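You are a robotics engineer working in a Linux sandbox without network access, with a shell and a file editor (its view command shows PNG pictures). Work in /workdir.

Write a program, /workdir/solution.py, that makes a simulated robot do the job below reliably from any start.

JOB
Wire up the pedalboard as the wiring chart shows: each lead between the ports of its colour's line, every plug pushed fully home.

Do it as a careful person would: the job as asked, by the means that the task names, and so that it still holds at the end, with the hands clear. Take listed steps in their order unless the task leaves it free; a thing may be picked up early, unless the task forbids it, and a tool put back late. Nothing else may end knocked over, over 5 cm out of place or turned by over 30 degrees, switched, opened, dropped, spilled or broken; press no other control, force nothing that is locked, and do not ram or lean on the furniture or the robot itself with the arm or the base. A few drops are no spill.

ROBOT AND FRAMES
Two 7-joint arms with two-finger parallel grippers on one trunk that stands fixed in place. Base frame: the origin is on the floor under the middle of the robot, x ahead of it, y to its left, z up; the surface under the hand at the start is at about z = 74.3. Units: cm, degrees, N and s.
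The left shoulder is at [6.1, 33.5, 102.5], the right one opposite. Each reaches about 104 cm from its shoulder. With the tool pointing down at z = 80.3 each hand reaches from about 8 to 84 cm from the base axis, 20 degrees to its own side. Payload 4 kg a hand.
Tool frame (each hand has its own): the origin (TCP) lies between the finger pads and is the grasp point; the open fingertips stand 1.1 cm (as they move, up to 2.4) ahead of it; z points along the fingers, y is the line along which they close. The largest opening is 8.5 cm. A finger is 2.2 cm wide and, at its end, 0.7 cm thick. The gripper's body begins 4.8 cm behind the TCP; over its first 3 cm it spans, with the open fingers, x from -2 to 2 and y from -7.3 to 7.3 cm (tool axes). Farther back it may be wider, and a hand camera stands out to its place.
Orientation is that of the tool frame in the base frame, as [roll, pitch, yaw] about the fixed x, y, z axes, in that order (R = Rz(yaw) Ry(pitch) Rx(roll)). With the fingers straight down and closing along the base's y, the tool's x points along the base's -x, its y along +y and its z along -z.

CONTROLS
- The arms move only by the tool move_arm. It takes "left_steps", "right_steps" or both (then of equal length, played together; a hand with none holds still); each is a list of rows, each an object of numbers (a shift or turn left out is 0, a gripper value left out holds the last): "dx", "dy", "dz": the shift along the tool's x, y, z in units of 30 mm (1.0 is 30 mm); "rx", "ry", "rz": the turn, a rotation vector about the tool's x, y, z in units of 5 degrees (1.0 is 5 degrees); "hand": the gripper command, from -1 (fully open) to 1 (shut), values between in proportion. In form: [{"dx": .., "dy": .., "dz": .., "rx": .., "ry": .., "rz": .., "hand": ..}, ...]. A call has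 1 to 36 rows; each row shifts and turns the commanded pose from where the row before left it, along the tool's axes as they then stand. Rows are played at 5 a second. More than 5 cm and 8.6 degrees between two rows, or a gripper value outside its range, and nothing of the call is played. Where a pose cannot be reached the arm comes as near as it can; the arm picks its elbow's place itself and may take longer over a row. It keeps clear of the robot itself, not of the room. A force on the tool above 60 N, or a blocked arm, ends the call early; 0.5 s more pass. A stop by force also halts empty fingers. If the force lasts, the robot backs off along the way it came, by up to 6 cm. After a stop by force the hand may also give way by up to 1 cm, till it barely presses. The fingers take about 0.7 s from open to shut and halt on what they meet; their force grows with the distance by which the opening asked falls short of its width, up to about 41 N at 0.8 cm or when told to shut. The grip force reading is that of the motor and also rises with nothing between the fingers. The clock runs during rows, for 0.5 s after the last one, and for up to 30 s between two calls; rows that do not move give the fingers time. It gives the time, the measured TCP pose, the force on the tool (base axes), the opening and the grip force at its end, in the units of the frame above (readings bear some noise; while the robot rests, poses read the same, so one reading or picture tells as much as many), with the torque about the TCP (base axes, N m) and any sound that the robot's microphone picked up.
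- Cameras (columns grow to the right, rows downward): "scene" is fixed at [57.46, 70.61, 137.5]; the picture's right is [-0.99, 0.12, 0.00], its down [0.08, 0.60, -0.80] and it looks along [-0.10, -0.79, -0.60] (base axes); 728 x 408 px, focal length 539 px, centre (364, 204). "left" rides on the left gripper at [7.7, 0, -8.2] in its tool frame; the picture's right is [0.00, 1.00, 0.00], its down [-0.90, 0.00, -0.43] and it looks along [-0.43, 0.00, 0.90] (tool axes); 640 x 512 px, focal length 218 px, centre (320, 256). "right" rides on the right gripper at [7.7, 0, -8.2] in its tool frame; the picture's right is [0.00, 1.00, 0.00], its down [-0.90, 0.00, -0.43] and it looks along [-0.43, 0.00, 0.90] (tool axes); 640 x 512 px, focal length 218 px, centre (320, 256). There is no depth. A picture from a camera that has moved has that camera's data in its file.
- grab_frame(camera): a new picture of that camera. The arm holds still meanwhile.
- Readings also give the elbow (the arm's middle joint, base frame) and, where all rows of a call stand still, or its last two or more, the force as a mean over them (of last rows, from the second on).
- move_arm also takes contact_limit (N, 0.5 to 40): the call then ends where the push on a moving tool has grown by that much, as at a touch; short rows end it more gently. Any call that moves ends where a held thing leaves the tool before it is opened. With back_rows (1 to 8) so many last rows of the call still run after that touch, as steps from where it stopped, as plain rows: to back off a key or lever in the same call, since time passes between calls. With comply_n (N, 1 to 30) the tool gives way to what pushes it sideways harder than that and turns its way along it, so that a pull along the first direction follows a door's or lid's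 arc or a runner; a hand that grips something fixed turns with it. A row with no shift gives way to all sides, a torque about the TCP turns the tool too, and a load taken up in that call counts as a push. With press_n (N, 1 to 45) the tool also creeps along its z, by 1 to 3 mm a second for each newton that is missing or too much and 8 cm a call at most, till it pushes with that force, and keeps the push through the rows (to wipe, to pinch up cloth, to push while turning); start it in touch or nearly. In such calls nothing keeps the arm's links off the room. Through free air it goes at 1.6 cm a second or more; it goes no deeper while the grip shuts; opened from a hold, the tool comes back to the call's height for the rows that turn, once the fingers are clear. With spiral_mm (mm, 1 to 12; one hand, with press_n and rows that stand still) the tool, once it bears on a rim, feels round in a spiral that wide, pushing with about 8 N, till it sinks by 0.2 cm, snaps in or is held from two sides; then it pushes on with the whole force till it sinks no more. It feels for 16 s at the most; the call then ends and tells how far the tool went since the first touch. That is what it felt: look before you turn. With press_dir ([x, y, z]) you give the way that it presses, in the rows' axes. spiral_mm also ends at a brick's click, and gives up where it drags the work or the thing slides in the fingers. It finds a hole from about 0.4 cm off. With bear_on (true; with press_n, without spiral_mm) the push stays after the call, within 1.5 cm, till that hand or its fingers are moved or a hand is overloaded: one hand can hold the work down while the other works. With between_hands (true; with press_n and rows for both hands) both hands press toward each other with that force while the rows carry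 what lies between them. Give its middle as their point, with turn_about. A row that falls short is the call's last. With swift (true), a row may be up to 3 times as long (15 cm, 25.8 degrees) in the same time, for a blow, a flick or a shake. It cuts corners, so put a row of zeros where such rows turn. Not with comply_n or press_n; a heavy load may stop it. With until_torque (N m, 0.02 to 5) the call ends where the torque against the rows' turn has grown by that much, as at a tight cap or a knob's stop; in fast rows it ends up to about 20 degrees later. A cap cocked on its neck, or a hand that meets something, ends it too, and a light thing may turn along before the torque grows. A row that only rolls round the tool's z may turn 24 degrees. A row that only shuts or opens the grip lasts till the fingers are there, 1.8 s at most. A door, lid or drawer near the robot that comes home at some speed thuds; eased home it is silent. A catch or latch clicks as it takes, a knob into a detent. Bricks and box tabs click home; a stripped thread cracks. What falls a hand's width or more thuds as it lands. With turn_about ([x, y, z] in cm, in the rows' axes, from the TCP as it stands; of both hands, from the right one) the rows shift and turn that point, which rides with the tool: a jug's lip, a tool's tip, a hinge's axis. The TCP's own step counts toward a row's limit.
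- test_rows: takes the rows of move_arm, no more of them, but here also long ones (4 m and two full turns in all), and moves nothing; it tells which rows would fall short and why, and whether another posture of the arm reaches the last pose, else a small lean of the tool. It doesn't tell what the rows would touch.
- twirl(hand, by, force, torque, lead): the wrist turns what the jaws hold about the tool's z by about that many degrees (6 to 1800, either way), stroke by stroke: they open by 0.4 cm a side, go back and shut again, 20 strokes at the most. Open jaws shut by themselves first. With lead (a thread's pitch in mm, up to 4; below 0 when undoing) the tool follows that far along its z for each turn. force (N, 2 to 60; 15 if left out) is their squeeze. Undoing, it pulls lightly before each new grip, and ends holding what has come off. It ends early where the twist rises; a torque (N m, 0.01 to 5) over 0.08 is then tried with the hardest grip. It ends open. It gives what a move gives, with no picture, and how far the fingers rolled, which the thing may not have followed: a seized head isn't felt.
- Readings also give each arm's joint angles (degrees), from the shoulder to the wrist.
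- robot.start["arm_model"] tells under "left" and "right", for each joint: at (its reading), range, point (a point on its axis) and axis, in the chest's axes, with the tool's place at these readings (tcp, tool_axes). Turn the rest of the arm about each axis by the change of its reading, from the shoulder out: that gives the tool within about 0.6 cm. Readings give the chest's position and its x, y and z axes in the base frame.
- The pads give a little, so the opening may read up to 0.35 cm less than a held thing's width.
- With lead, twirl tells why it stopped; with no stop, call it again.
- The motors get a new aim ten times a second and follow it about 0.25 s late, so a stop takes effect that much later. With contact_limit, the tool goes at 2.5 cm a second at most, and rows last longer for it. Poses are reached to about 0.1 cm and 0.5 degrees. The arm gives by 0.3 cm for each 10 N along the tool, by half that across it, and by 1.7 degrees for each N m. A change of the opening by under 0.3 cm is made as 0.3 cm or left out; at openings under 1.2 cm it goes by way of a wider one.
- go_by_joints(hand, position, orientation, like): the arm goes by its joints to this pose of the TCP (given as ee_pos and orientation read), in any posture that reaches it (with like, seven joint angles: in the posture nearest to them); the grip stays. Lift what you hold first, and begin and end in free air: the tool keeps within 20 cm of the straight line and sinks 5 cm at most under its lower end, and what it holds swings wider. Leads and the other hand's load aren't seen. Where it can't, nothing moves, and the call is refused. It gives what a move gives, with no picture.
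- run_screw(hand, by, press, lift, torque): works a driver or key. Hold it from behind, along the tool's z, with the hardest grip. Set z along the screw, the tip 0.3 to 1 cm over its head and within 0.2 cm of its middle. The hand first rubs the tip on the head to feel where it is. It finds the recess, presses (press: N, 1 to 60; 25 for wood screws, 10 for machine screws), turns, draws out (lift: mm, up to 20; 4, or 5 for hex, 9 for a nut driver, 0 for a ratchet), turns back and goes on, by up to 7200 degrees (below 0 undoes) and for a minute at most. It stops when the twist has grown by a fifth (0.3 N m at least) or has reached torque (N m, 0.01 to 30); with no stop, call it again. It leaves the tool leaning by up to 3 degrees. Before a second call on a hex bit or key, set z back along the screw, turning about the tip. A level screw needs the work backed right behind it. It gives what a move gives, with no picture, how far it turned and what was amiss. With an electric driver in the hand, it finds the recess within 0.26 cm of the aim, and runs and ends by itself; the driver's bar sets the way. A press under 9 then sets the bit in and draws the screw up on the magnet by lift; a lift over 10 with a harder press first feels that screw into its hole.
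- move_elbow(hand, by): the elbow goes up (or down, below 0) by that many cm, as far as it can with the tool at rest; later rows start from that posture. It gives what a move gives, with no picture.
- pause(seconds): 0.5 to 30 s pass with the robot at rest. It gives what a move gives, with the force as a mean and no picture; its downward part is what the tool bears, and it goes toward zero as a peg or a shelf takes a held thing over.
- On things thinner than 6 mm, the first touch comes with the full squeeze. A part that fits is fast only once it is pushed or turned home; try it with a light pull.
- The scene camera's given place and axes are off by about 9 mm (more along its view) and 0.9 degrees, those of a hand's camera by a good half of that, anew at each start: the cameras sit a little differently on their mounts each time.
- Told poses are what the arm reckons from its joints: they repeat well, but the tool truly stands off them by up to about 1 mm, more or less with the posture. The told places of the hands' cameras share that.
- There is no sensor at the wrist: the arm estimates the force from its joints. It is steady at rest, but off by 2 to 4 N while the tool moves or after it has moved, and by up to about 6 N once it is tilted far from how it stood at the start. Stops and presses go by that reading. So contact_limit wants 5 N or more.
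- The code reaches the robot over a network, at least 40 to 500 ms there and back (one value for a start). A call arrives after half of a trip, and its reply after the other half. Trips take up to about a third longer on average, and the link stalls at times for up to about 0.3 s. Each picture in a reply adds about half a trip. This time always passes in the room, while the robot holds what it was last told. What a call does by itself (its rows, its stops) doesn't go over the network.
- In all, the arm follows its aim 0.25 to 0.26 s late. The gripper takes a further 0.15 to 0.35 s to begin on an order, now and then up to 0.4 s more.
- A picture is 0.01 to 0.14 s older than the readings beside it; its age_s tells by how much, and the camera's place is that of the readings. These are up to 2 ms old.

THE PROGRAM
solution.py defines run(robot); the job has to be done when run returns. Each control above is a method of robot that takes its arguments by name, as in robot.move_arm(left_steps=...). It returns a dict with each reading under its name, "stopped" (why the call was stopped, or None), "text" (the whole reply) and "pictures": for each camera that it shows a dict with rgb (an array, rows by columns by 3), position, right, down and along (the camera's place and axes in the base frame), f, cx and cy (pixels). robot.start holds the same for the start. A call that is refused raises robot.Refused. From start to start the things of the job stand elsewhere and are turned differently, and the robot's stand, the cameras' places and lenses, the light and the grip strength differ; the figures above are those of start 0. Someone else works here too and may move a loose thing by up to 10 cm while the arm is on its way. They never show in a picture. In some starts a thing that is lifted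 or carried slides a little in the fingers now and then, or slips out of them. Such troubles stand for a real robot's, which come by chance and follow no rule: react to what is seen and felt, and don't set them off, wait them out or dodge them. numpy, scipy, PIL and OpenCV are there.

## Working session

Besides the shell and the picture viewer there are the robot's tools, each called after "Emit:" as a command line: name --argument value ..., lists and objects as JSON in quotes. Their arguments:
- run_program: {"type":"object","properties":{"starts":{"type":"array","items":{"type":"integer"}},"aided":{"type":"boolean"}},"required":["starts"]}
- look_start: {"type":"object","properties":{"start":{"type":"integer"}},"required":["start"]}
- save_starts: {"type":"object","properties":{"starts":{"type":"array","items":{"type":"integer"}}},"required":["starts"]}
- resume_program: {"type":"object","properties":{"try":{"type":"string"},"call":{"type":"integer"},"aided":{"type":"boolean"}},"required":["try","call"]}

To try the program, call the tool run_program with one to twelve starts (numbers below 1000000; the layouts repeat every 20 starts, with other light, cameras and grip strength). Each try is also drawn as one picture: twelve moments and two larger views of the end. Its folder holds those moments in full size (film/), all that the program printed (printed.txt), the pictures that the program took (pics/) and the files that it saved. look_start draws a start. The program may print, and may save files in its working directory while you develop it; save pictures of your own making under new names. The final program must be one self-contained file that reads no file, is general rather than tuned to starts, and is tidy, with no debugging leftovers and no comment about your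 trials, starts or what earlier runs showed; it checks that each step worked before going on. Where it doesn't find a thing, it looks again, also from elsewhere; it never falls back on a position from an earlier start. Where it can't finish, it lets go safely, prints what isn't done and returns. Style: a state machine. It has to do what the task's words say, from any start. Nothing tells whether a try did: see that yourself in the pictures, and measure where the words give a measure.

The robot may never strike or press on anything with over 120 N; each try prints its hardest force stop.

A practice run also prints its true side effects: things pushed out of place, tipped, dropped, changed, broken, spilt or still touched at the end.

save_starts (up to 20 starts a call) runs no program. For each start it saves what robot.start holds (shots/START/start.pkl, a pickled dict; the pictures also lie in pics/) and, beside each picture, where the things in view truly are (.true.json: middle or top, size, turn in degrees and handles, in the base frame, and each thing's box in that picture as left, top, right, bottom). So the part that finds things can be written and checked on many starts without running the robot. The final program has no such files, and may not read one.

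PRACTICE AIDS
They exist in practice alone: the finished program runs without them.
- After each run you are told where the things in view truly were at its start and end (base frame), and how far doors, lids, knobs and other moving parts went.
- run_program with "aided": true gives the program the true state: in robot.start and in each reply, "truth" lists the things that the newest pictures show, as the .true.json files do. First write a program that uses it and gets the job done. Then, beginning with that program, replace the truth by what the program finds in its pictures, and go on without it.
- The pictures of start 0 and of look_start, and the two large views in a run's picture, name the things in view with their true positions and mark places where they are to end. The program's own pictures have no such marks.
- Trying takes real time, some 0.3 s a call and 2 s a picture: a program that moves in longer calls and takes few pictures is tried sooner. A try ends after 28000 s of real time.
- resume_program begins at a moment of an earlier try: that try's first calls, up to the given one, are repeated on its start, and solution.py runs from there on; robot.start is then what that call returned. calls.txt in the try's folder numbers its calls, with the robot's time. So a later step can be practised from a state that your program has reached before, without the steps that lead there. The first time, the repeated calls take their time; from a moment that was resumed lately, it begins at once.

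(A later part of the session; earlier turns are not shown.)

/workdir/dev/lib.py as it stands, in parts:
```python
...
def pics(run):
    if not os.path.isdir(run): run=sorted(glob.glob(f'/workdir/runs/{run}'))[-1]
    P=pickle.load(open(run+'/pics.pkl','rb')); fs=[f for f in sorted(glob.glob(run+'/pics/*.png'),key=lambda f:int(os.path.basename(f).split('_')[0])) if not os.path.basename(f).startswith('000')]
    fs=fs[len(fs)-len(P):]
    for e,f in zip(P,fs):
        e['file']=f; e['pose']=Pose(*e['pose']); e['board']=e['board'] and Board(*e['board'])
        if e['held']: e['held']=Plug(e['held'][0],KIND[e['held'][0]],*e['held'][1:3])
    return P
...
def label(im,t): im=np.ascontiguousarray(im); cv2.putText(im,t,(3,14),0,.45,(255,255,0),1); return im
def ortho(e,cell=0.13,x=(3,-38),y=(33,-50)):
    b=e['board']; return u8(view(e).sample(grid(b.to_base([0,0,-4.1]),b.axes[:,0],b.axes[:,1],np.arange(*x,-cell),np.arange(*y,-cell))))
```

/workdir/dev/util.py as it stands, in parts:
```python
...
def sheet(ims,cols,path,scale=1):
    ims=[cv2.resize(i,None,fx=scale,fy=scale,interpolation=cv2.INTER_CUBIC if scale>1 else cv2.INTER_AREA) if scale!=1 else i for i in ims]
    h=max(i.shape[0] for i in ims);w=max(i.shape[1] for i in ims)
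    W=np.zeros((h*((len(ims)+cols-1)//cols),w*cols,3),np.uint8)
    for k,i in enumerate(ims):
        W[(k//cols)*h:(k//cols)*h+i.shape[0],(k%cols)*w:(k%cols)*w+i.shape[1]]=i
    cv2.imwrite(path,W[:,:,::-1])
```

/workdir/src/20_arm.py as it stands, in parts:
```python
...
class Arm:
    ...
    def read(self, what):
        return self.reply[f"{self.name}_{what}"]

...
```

```bash
cd /workdir && grep -E "PLAN|loose|!! aim" runs/014_start2/log.txt | sed -E 's/ +/ /g; s/ p-?[0-9]+ s[0-9.]+//g; s/\| [yr]\[[^|]*//g; s/array//; s/([0-9]\.[0-9])[0-9]/\1/g' | cut -c1-170; sed -n '/^    46[3-9] /,/^    47[0-2] /p' runs/014_start2/log.txt | head -24 | cut -c1-330; python - <<'E'
exec(open('dev/lib.py').read())
P=pics('014_start2'); S=[e for i,e in enumerate(P) if e['tag']=='survey' and P[i-1]['tag']!='survey']
sheet([label(ortho(e,0.22,(3,-36),(36,-40)),'%d'%e['call']) for e in S[:25]],5,'/tmp/m0.png')
E
```

```text
 loose g[-13.2 -19.6 -4.3] h-92 | g[-11.1 19.3 -4.2] h86 | w[ -3.8 -21.6 -3.9] h-92 | w[-2.7 22.9 -3.9] h88 
 PLAN tug left w[-4.0 11.2 -4.3] h-89 heading 271 roll 8 gap 1.2 -> (([-26.3, 23.2, -1.9]), 271)
!! aim: the white lead cannot be taken as it lies
 loose g[-13.2 -19.5 -3.8] h-92 | g[-11.1 19.0 -4.0] h86 | w[-2.7 22.9 -3.9] h89 | w[ -3.8 -21.6 -3.8] h-90 
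 PLAN tug left g[-12.8 -13.8 -4.2] h-99 heading 261 roll 0 gap 1.7 -> (([ -9.8, -13.8, -2.1]), 261)
 loose g[-10.4 -19.4 -3.8] h-94 | g[-11.1 18.9 -3.9] h88 | w[-2.7 22.8 -3.9] h89 | w[ -3.8 -21.6 -3.8] h-89 
 PLAN tug left w[-4.1 2.9 -4.3] h89 heading 89 roll -8 gap 1.2 -> (([-24.4, -9.0, -1.9]), 89)
 loose g[-11.2 18.8 -3.8] h88 | g[-10.5 -19.4 -3.8] h-91 | w[-10.6 4.4 -3.7] h34 | w[ -4.7 -21.7 -3.5] h-41 
 PLAN tug left g[ -9.9 -11.7 -4.2] h-97 heading 263 roll 0 gap 1.7 -> (([ -9.9, -14.7, -2.1]), 263)
 loose g[-11.3 16.1 -3.9] h92 | g[-10.3 -22.4 -3.8 ] h-90 | w[-9.6 1.9 -3.8] h22 | w[ -3.7 -23.0 -3.9] h-13 
 PLAN tug left w[-12.9 -19.0 -4.3] h-19 heading -19 roll 0 gap 1.5 -> (([-17.9, -32.1 , -2.1]), -19)
!! aim: the white lead cannot be taken as it lies
 loose g[-11.3 16.1 -4.0] h92 | g[-10.4 -22.4 -3.8] h-90 | w[-9.5 1.9 -3.8] h22 | w[ -3.7 -23.0 -3.9] h-12 
 PLAN tug left w[-13.0 -19.1 -4.3] h-18 heading -18 roll 0 gap 1.5 -> (([-18. , -32.1, -2.1]), -18)
!! aim: the white lead cannot be taken as it lies
 loose g[-11.3 16.1 -3.9] h92 | g[-10.3 -22.4 -3.8] h-91 | w[-9.5 1.9 -3.8] h21 | w[ -3.6 -23.0 -3.9] h-12 
 PLAN tug left w[-16.7 -18.0 -4.3] h-28 heading -28 roll 0 gap 1.5 -> (([-29.7, -4.0, -2.1]), -28)
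 loose g[-11.2 16.2 -3.9] h93 | g[-14.7 -22.0 -3.7] h-90 | w[-18.6 -12.1 -3.7] h-33 | w[-10. 0.0 -3.6] h-12 
 PLAN plug right g[-14.7 -22.0 -3.8] h-90 heading -90 roll 0 gap 2.4 -> AMP INPUT
!! aim: the green lead cannot be taken as it lies
 loose g[-11.0 17. -4.7] h94 | g[-14.6 -22.3 -4.5] h-88 | w[-18.6 -12.0 -3.9] h-33 | w[-9.9 0.1 -3.9] h-13 
 PLAN tug right g[-14.0 -14.5 -4.2] h-106 heading -106 roll 0 gap 1.7 -> (([-10.0, -14.5, -2.1]), -106)
 loose g[-11.6 -22.0 -4.5] h-102 | g[-11.0 17.0 -4.5] h93 | w[-18.7 -12.1 -4.1] h-30 | w[-9.5 -0.5 -3.9] h-32 
 PLAN tug right g[-10.5 -16.2 -4.2] h-103 heading -103 roll 0 gap 1.7 -> (([ -8.5, -15.2, -2.1]), -103)
 loose g[-11.0 17.9 -4.7] h90 | g[ -9.3 -20.9 -4.3 ] h-97 | w[-18.7 -12.1 -4.0] h-30 | w[-9.5 -0.5 -3.9] h-33 
 PLAN relay left g[ -9.3 -20.9 -3.8] h-97 heading 263 roll 0 gap 2.4 -> (([-11. , -18. , -2.1]), 263)
 loose g[-11.0 -18.7 -3.8] h-97 | g[-11.5 19.5 -3.9] h93 | w[-18.7 -12.2 -3.8] h-29 | w[-8.9 0.2 -3.8] h-36 
 PLAN plug right g[-11.0 -18.7 -3.8] h-97 heading -97 roll 0 gap 2.4 -> AMP INPUT
 loose g[-12.4 12.0 -4.6] h72 | w[-18.7 -12.1 -3.9] h-29 | w[-9.5 0.1 -3.8] h-28 
 PLAN tug left g[-14.1 6.3 -4.2] h72 heading 72 roll 0 gap 1.7 -> (([-11.1, 4.3, -2.1]), 72)
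 loose g[-9.6 9.4 -3.8] h73 | w[-18.7 -12.2 -3.8] h-28 | w[-7.8 -0.5 -3.4] h-22 
 PLAN plug left g[-9.6 9.4 -3.8] h73 heading 73 roll 0 gap 2.4 -> ECHO OUT
 loose y[-25.6 17.1 -3.8 ] h86 | w[-20.5 -14.2 -3.7 ] h-41 | w[-12.3 -16.0 -3.2] h-94 
 PLAN plug left y[-28.8 -21.3 -3.8] h-95 heading 85 roll 0 gap 2.4 -> ECHO IN
 loose y[-24.9 22.0 -3.8] h96 | w[-20.5 -14.2 -3.7] h-41 | w[-12.3 -16.1 -3.4] h-94 
 PLAN plug left y[-24.9 22.0 -3.8] h96 heading 96 roll 0 gap 2.4 -> FUZZ OUT
 loose w[-20.5 -14.2 -3.8] h-40 | w[-12.3 -16.1 -3.4] h-94 
 PLAN relay left w[-12.3 -16.1 -3.9] h-94 heading 266 roll 0 gap 2.2 -> (([-11. , -22.5 , -2.1]), 266)
 loose w[-21.2 -15.1 -3.8] h-66 | w[-11.1 -22.6 -3.1] h-89 
 PLAN relay left w[-11.1 -22.7 -3.9] h-89 heading 271 roll 0 gap 2.2 -> (([ -9.5 , -24. , -2.1]), 271)
 loose w[-21.7 -15.4 -3.9] h-81 | w[ -9.6 -23.8 -2.8] h-88 
 PLAN relay right w[ -9.6 -23.8 -2.7] h-88 heading -88 roll 0 gap 2.2 -> (([ -9.5 , -25.5 , -2.1]), -88)
 loose w[-21.9 -15.5 -3.9] h-89 | w[ -9.2 -26.0 -4.1] h-88 
 PLAN relay right w[ -9.2 -26.0 -3.9] h-88 heading -88 roll 0 gap 2.2 -> (([-11. , -24. , -2.1]), -88)
 loose w[-22.0 -15.5 -4.1] h-92 | w[-10.9 -24.3 -3.6] h-88 
 PLAN relay right w[-10.9 -24.3 -3.9] h-88 heading -88 roll 0 gap 2.2 -> (([-11. , -27. , -2.1]), -88)
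 loose w[-22.1 -15.6 -4.3] h-92 | w[-10.8 -27.3 -4.0] h-89 
 PLAN plug left w[-10.8 -27.3 -3.9] h-89 heading 91 roll 0 gap 2.2 -> ECHO DC
!! aim: the white lead cannot be taken as it lies
 loose w[-22.0 -15.6 -3.8 ] h-91 | w[-11.0 -26.9 -3.1] h-91 
 PLAN relay left w[-11.0 -26.9 -3.9] h-91 heading 269 roll 0 gap 2.2 -> (([-11. , -24. , -2.1]), 269)
!! aim: the white lead cannot be taken as it lies
 loose w[-22.0 -15.6 -3.8] h-92 | w[-11.0 -26.9 -3.1] h-91 
 PLAN relay left w[-11.0 -26.9 -3.9] h-91 heading 269 roll 0 gap 2.2 -> (([-11. , -24. , -2.1]), 269)
 loose w[-22.1 -15.6 -3.8] h-94 | w[-11.1 -23.9 -3.2] h-90 
 PLAN relay right w[-11.1 -23.9 -3.9] h-90 heading -90 roll 0 gap 2.2 -> (([ -9.5 , -25.5 , -2.1]), -90)
 loose w[-22.1 -15.6 -4.0] h-94 | w[ -9.5 -25.6 -3.6] h-89 
 PLAN relay left w[ -9.5 -25.7 -3.9] h-89 heading 271 roll 0 gap 2.2 -> (([-11. , -22.5 , -2.1]), 271)
!! aim: the white lead cannot be taken as it lies
    464 l 5  t908 [-10.23 -24.19   4.86] h269 l0 r-0 F [-2.3 -1.4  0.3] gap 2.35    
    pic 465
!! aim: the white lead cannot be taken as it lies
STATE recover
    466 l 1  t910 [-10.22 -24.2    4.89] h269 l0 r-0 F [-2.2 -1.3  0.4] gap 3.05    
    467 l 3  t911 [-10.27 -24.21   8.91] h269 l-0 r0 F [-0.8 -0.7 -0.7] gap 3.05    
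STATE inspect
    468 l 36  t915 [ -7.05 -19.62  10.49] h162 l6 r0 F [-1.4 -1.9  1. ] gap 2.35   [33.7, 75.3, 10.9, 2.2, -12.3, 107.9, -15.3] ['left hand out of reach, approached as far as the arm can: row 16 (row 16: joint 4 at its end (1 is at the shoulder); short by 0.5 cm and 8.0 degrees)']
    469 l 2  t916 [ -7.05 -19.61  10.49] h162 l6 r0 F [-1.2 -1.9  1.1] gap 2.35    
!! inspect: the left arm did not arrive: it fell short
STATE recover
    470 l 1  t918 [ -7.05 -19.61  10.49] h162 l6 r0 F [-1.3 -2.   0.9] gap 3.05    
```

View /tmp/m0.png

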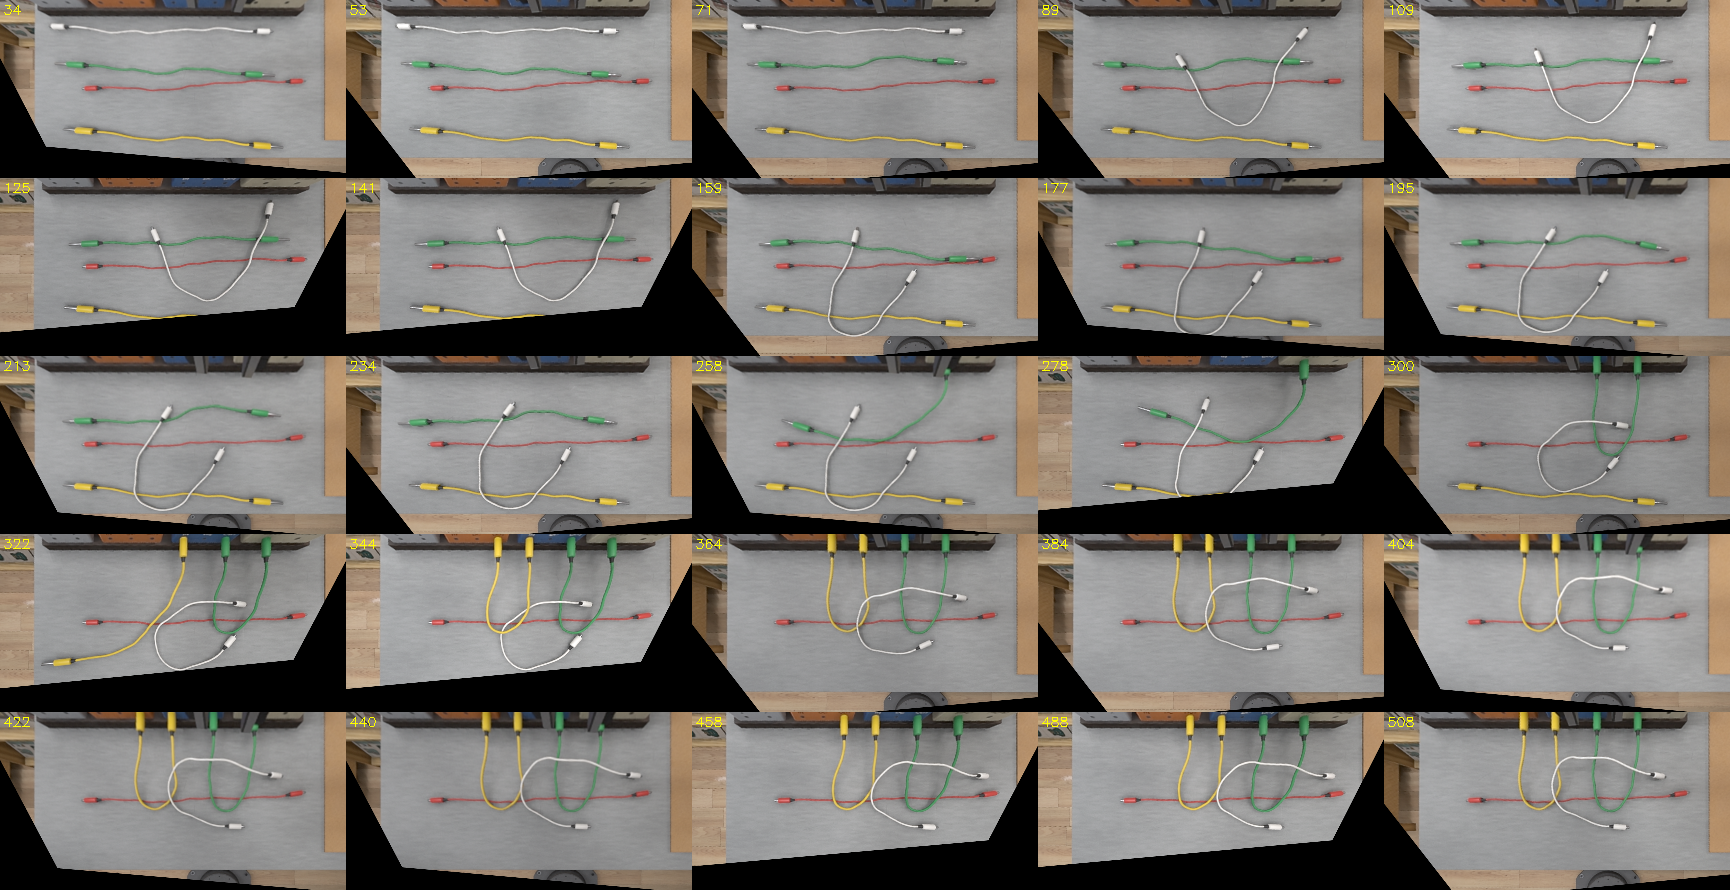

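```bash
cd /workdir && wc -l src/*.py dev/*.py && cat src/10_base.py src/20_arm.py
```

```text
   202 src/10_base.py
   144 src/20_arm.py
    86 src/30_board.py
    44 src/35_chart.py
   215 src/40_leads.py
   174 src/50_plan.py
   232 src/55_planner.py
   387 src/60_job.py
    23 dev/a1.py
     9 dev/a10.py
    16 dev/a11.py
    17 dev/a12.py
     9 dev/a13.py
    19 dev/a14.py
    12 dev/a15.py
    28 dev/a2.py
    16 dev/a3.py
     8 dev/a4.py
    18 dev/a5.py
    13 dev/a6.py
     7 dev/a7.py
    11 dev/a8.py
    12 dev/a9.py
    90 dev/base.py
    13 dev/crop.py
    15 dev/e1.py
    24 dev/e2.py
    41 dev/e3.py
    49 dev/lib.py
     4 dev/o.py
    18 dev/plan.py
    27 dev/res.py
    17 dev/show.py
    46 dev/tail.py
    25 dev/util.py
    13 dev/why.py
  2084 total
"""Wire a pedalboard as its chart shows.  Units: cm, degrees, N."""
from collections import Counter
from dataclasses import astuple, dataclass, replace
from functools import cached_property
from itertools import combinations, product

import cv2
import numpy as np
from scipy import ndimage
from scipy.optimize import least_squares
from scipy.spatial import cKDTree
from scipy.spatial.transform import Rotation

UP = np.array([0.0, 0.0, 1.0])
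SIDE = {"left": 1.0, "right": -1.0}
SURFACE = 74.3          # rough height of the table, only for the first look

# The pedalboard in its own frame: x into the devices' fronts, y to the left, z up from the ports.
PORTS = {"POWER 1": 21.7, "POWER 2": 17.3, "FUZZ IN": 11.0, "FUZZ DC": 7.0, "FUZZ OUT": 3.0,
         "ECHO IN": -3.0, "ECHO DC": -7.0, "ECHO OUT": -11.0, "AMP INPUT": -18.8, "AMP PHONES": -24.8}
PORT_HEIGHT = 4.5       # over the table
DEVICE_TOP = 2.3

TABLE_GREY = 130.0      # pictures are balanced so that the table has this level
HUES = {"red": (-2.0, 16.0, 0.55), "yellow": (50.0, 16.0, 0.55), "green": (135.0, 40.0, 0.42)}  # hue, room, saturation
COLOURS = (*HUES, "white")


class Trouble(Exception):
    """A step did not work out; the state machine decides how to go on."""


# ---------------------------------------------------------------- geometry

def unit(v):
    return np.asarray(v, float) / np.linalg.norm(v)


def direction(heading, pitch=0.0):
    h, p = np.radians([heading, pitch])
    return np.array([np.cos(h) * np.cos(p), np.sin(h) * np.cos(p), np.sin(p)])


def heading_of(v):
    return float(np.degrees(np.arctan2(v[1], v[0])))


def wrap(angle):
    return (angle + 180.0) % 360.0 - 180.0


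FINGERS_DOWN = np.diag([-1.0, 1.0, -1.0])


@dataclass(frozen=True)
class Pose:
    """A tool pose.  Upright, its camera looks along `heading`; `lean` swings the fingers
    forward and `roll` swings them to the left."""
    pos: np.ndarray
    heading: float = 0.0
    lean: float = 0.0
    roll: float = 0.0

    @staticmethod
    def of(pos, axes):
        heading, pitch, roll = Rotation.from_matrix(axes @ FINGERS_DOWN).as_euler("ZYX", degrees=True)
        return Pose(np.array(pos, float), heading, -pitch, roll)

    @cached_property
    def axes(self):
        turn = Rotation.from_euler("ZYX", [self.heading, -self.lean, self.roll], degrees=True)
        return turn.as_matrix() @ FINGERS_DOWN

    def shifted(self, by):
        return replace(self, pos=self.pos + by)

    def at_height(self, z):
        return replace(self, pos=np.array([self.pos[0], self.pos[1], z]))

    def toward(self, other, share):
        mix = [a + share * (b - a) for a, b in zip(astuple(self), astuple(other))]
        return Pose(*mix)

    def to_base(self, points):
        return self.pos + np.asarray(points) @ self.axes.T

    def to_tool(self, points):
        return (np.asarray(points) - self.pos) @ self.axes


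def angle_between(a, b):
    return np.degrees(Rotation.from_matrix(a.axes.T @ b.axes).magnitude())


@dataclass(frozen=True)
class Board:
    """The pedalboard's frame."""
    origin: np.ndarray
    yaw: float

    @cached_property
    def axes(self):
        return np.column_stack([direction(self.yaw), direction(self.yaw + 90), UP])

    @property
    def table(self):
        return self.origin[2] - PORT_HEIGHT

    def to_base(self, points):
        return self.origin + np.asarray(points, float) @ self.axes.T

    def to_board(self, points):
        return (np.asarray(points) - self.origin) @ self.axes

    def port(self, name):
        return self.to_base([0.0, PORTS[name], 0.0])


class View:
    """One picture.  `mount` corrects the camera's told place: a shift and a turn in its own axes.
    `grey` is the colour in which this camera shows the table."""

    def __init__(self, picture, mount=np.zeros(6), grey=TABLE_GREY):
        self.picture, self.f = picture, picture["f"]
        self.centre = np.array([picture["cx"], picture["cy"]]) - 0.5
        self.remount(mount).balance(grey)

    def balance(self, grey):
        self.rgb = np.asarray(self.picture["rgb"], np.float32) * np.float32(TABLE_GREY / grey)
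        self.masks = {}
        return self

    def remount(self, mount):
        told = np.column_stack([self.picture[k] for k in ("right", "down", "along")])
        self.eye = self.picture["position"] + told @ mount[:3]
        self.axes = told @ Rotation.from_rotvec(mount[3:], degrees=True).as_matrix()
        return self

    def project(self, points):
        local = (np.asarray(points) - self.eye) @ self.axes
        depth = local[..., 2:]
        return np.where(depth > 1.0, self.centre + self.f * local[..., :2] / np.maximum(depth, 1.0), -1e4)

    def on_plane(self, pixels, point, normal):
        flat = (np.asarray(pixels) - self.centre) / self.f
        rays = np.concatenate([flat, np.ones_like(flat[..., :1])], -1) @ self.axes.T
        return self.eye + rays * (((point - self.eye) @ normal) / (rays @ normal))[..., None]

    def shows(self, points):
        """Whether the points lie in the part of the picture that the fingers leave free."""
        pixels = self.project(points)
        return ((pixels > 3.0) & (pixels < self.centre * [2.0, 1.04] - 3.0)).all(axis=-1)

    def mask(self, colour):
        """How much each pixel looks like a lead of this colour: about 0 on the table, 1 on the lead."""
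        if colour not in self.masks:
            top, low = self.rgb.max(axis=2), self.rgb.min(axis=2)
            saturation = (top - low) / (top + 20.0)
            if colour == "black":
                mask = np.clip((0.75 - top / TABLE_GREY) / 0.35, 0.0, 1.0)
            elif colour == "white":
                mask = np.log((low + 5.0) / (TABLE_GREY + 5.0)) / 0.4 - np.clip(saturation - 0.12, 0.0, None) * 6.0
                mask = np.clip(mask, -1.0, 1.5)
            else:
                hue, width, full = HUES[colour]
                off = np.abs(wrap(hue_and_saturation(self.rgb)[0] - hue))
                mask = np.clip((saturation - 0.1) / (full - 0.1), 0.0, 1.0) * np.clip((width - off) / 6.0, 0.0, 1.0)
            self.masks[colour] = mask.astype(np.float32)
        return self.masks[colour]

    def cords(self, colour):
        """Like the mask, but white counts only where it stands out from its surroundings."""
        if colour != "white":
            return self.mask(colour)
        if "ridges" not in self.masks:
            mask = self.mask(colour)
            around = cv2.medianBlur(np.uint8(100.0 * (mask + 1.0)), 45) / 100.0 - 1.0
            self.masks["ridges"] = np.float32(np.minimum(mask - around, mask + 0.3))
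        return self.masks["ridges"]

    def sample(self, points, image=None):
        """The picture's values at a grid of points in space; zero outside it."""
        return resample(self.rgb if image is None else image, self.project(points))


def resample(image, pixels):
    pixels = pixels.astype(np.float32)
    return cv2.remap(image, pixels[..., 0], pixels[..., 1], cv2.INTER_LINEAR)


def grid(origin, row_axis, col_axis, rows, cols):
    return origin + rows[:, None, None] * row_axis + cols[None, :, None] * col_axis


def flat_grid(origin, xs, ys):
    return grid(np.asarray(origin, float), *np.eye(3)[:2], xs, ys)


def hue_and_saturation(rgb):
    hsv = cv2.cvtColor(np.ascontiguousarray(rgb, np.float32) / 255.0, cv2.COLOR_RGB2HSV)
    return hsv[..., 0], hsv[..., 1] * (hsv[..., 2] > 0.14)


# ---------------------------------------------------------------- arms

UPPER_ARM, FOREARM, WRIST_TO_TCP = 42.1, 31.5, 31.0
FULL_GAP = 8.5


class Arm:
    """One arm with its gripper and camera.  `aim` follows the pose that it was last told to hold."""

    def __init__(self, robot, name):
        self.robot, self.name, self.side = robot, name, SIDE[name]
        self.reply = robot.start
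        self.mount, self.grey = np.zeros(6), TABLE_GREY
        self.shoulder = np.add(robot.start["chest position"], robot.start["arm_model"][name]["point"][1])
        self.aim = self.pose
        self.heard = []

    def read(self, what):
        return self.reply[f"{self.name}_{what}"]

    @property
    def pose(self):
        axes = Rotation.from_euler("xyz", self.read("orientation"), degrees=True).as_matrix()
        pose = Pose.of(self.read("ee_pos"), axes)
        return replace(pose, heading=self.unwrap(pose.heading))

    @property
    def gap(self):
        return self.read("finger_gap")

    @property
    def force(self):
        return np.array(self.read("force"))

    def unwrap(self, heading):
        """The last joint turns outward from straight ahead; give the heading on that side of its stop."""
        return wrap(heading - 100.0 * self.side) + 100.0 * self.side

    def slack(self, pose):
        """How well the pose can be held with the elbow up; below 0 it cannot."""
        span = pose.pos - WRIST_TO_TCP * pose.axes[:, 2] - self.shoulder
        length = np.linalg.norm(span)
        stretch = min(UPPER_ARM + FOREARM - 2.0 - length, length - 23.5)
        if stretch < 0:
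            return stretch
        along = (length ** 2 + FOREARM ** 2 - UPPER_ARM ** 2) / (2 * length)
        swing = np.degrees(np.arctan2(0.7 * np.sqrt(FOREARM ** 2 - along ** 2), along))
        twist = self.side * (self.unwrap(pose.heading) - heading_of(span))
        return min(stretch, (twist + swing - 8.0) / 3.0, (325.0 - twist) / 3.0)

    def cramped(self, pose):
        """Whether the wrist would be too near the shoulder."""
        return np.linalg.norm(pose.pos - WRIST_TO_TCP * pose.axes[:, 2] - self.shoulder) < 25.0

    @property
    def twisted(self):
        """Whether the shoulder has swung over into a posture that soon meets a joint's stop."""
        joints = self.read("joint angles")
        return abs(joints[0]) > 110.0 or abs(joints[2]) > 110.0 or joints[1] < 0.0

    def park(self):
        """Rise, then go to the robot's own side, which also puts the joints in their usual posture."""
        here, side = self.aim, self.side
        rest = Pose(np.array([40.0, 55.0 * side, SURFACE + 30.0]), 60.0 * side)
        self.move(Pose(here.at_height(max(here.pos[2], SURFACE + 22.0)).pos, here.heading),
                  Pose(np.array([np.clip(here.pos[0], 40.0, 48.0), here.pos[1], rest.pos[2]]), here.heading))
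        try:
            self.call("go_by_joints", hand=self.name, position=rest.pos.tolist(),
                      orientation=[180.0, 0.0, wrap(180.0 + rest.heading)],
                      like=[-40.0 * side, 18.0, 10.0 * side, 90.0, -3.0 * side, 72.0, 150.0 - 28.0 * side])
        except self.robot.Refused:
            self.move(rest)
        self.aim = self.pose

    def call(self, control, **arguments):
        self.reply = getattr(self.robot, control)(**arguments)
        if self.reply.get("heard"):
            self.heard.append(str(self.reply["heard"]))
        return self.reply["stopped"]

    def play(self, rows, **options):
        return self.call("move_arm", **{f"{self.name}_steps": rows}, **options)

    def path(self, goals, step, turn=7.8):
        """Poses from the present aim through the goals, in straight lines."""
        path = [self.aim]
        for goal in goals:
            start, goal = path[-1], replace(goal, heading=self.unwrap(goal.heading))
            angle = np.linalg.norm([goal.heading - start.heading, goal.lean - start.lean, goal.roll - start.roll])
            count = int(np.ceil(max(np.linalg.norm(goal.pos - start.pos) / step, angle / turn, 1) - 1e-6))
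            path += [start.toward(goal, (k + 1) / count) for k in range(count)]
        return path

    def move(self, *goals, step=4.5, gap=None, **options):
        """Go through the poses; gives the reason if the move was stopped."""
        path = self.path(goals, step)
        rows = [self.row(a, b) for a, b in zip(path, path[1:])]
        if gap is not None:
            rows[0]["hand"] = self.opening(gap)
        for first in range(0, len(rows), 36):
            stopped = self.play(rows[first:first + 36], **options)
            if stopped:
                self.aim = self.pose
                return stopped
        self.aim = path[-1]
        return None

    def go(self, *goals, **options):
        """A move through free air, which has to arrive."""
        stopped = self.move(*goals, **options)
        error = np.linalg.norm(self.pose.pos - self.aim.pos) + 0.25 * angle_between(self.pose, self.aim)
        if error > 0.35:
            self.aim = self.pose
        if stopped or error > 1.5:
            raise Trouble(f"the {self.name} arm did not arrive: {stopped or 'it fell short'}")

    def touch_down(self, pose):
        """Lower the hand to the pose, or a little past it, till it touches; gives how far above the pose it ends."""
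        down = pose.axes[:, 2]
        if not self.move(pose.shifted(-0.6 * down), step=0.6, contact_limit=6.0):
            self.move(pose.shifted(0.7 * down), step=0.1, contact_limit=5.0)
        return self.pose.pos[2] - pose.pos[2]

    def let_go(self):
        self.set_gap(max(self.gap + 0.7, 1.3))
        self.move(self.aim.shifted(-4.0 * self.aim.axes[:, 2]), step=1.5)

    @staticmethod
    def row(start, goal):
        shift = start.to_tool(goal.pos) / 3.0
        turn = Rotation.from_matrix(start.axes.T @ goal.axes).as_rotvec(degrees=True) / 5.0
        return dict(zip(("dx", "dy", "dz", "rx", "ry", "rz"), map(float, [*shift, *turn])))

    @staticmethod
    def opening(gap):
        return float(np.clip(1.0 - 2.0 * gap / FULL_GAP, -1.0, 1.0))

    def set_gap(self, gap):
        self.play([{"hand": self.opening(gap)}])

    def look(self, gain=1.0):
        return View(self.robot.grab_frame(camera=self.name)["pictures"][self.name], self.mount, self.grey / gain)
```

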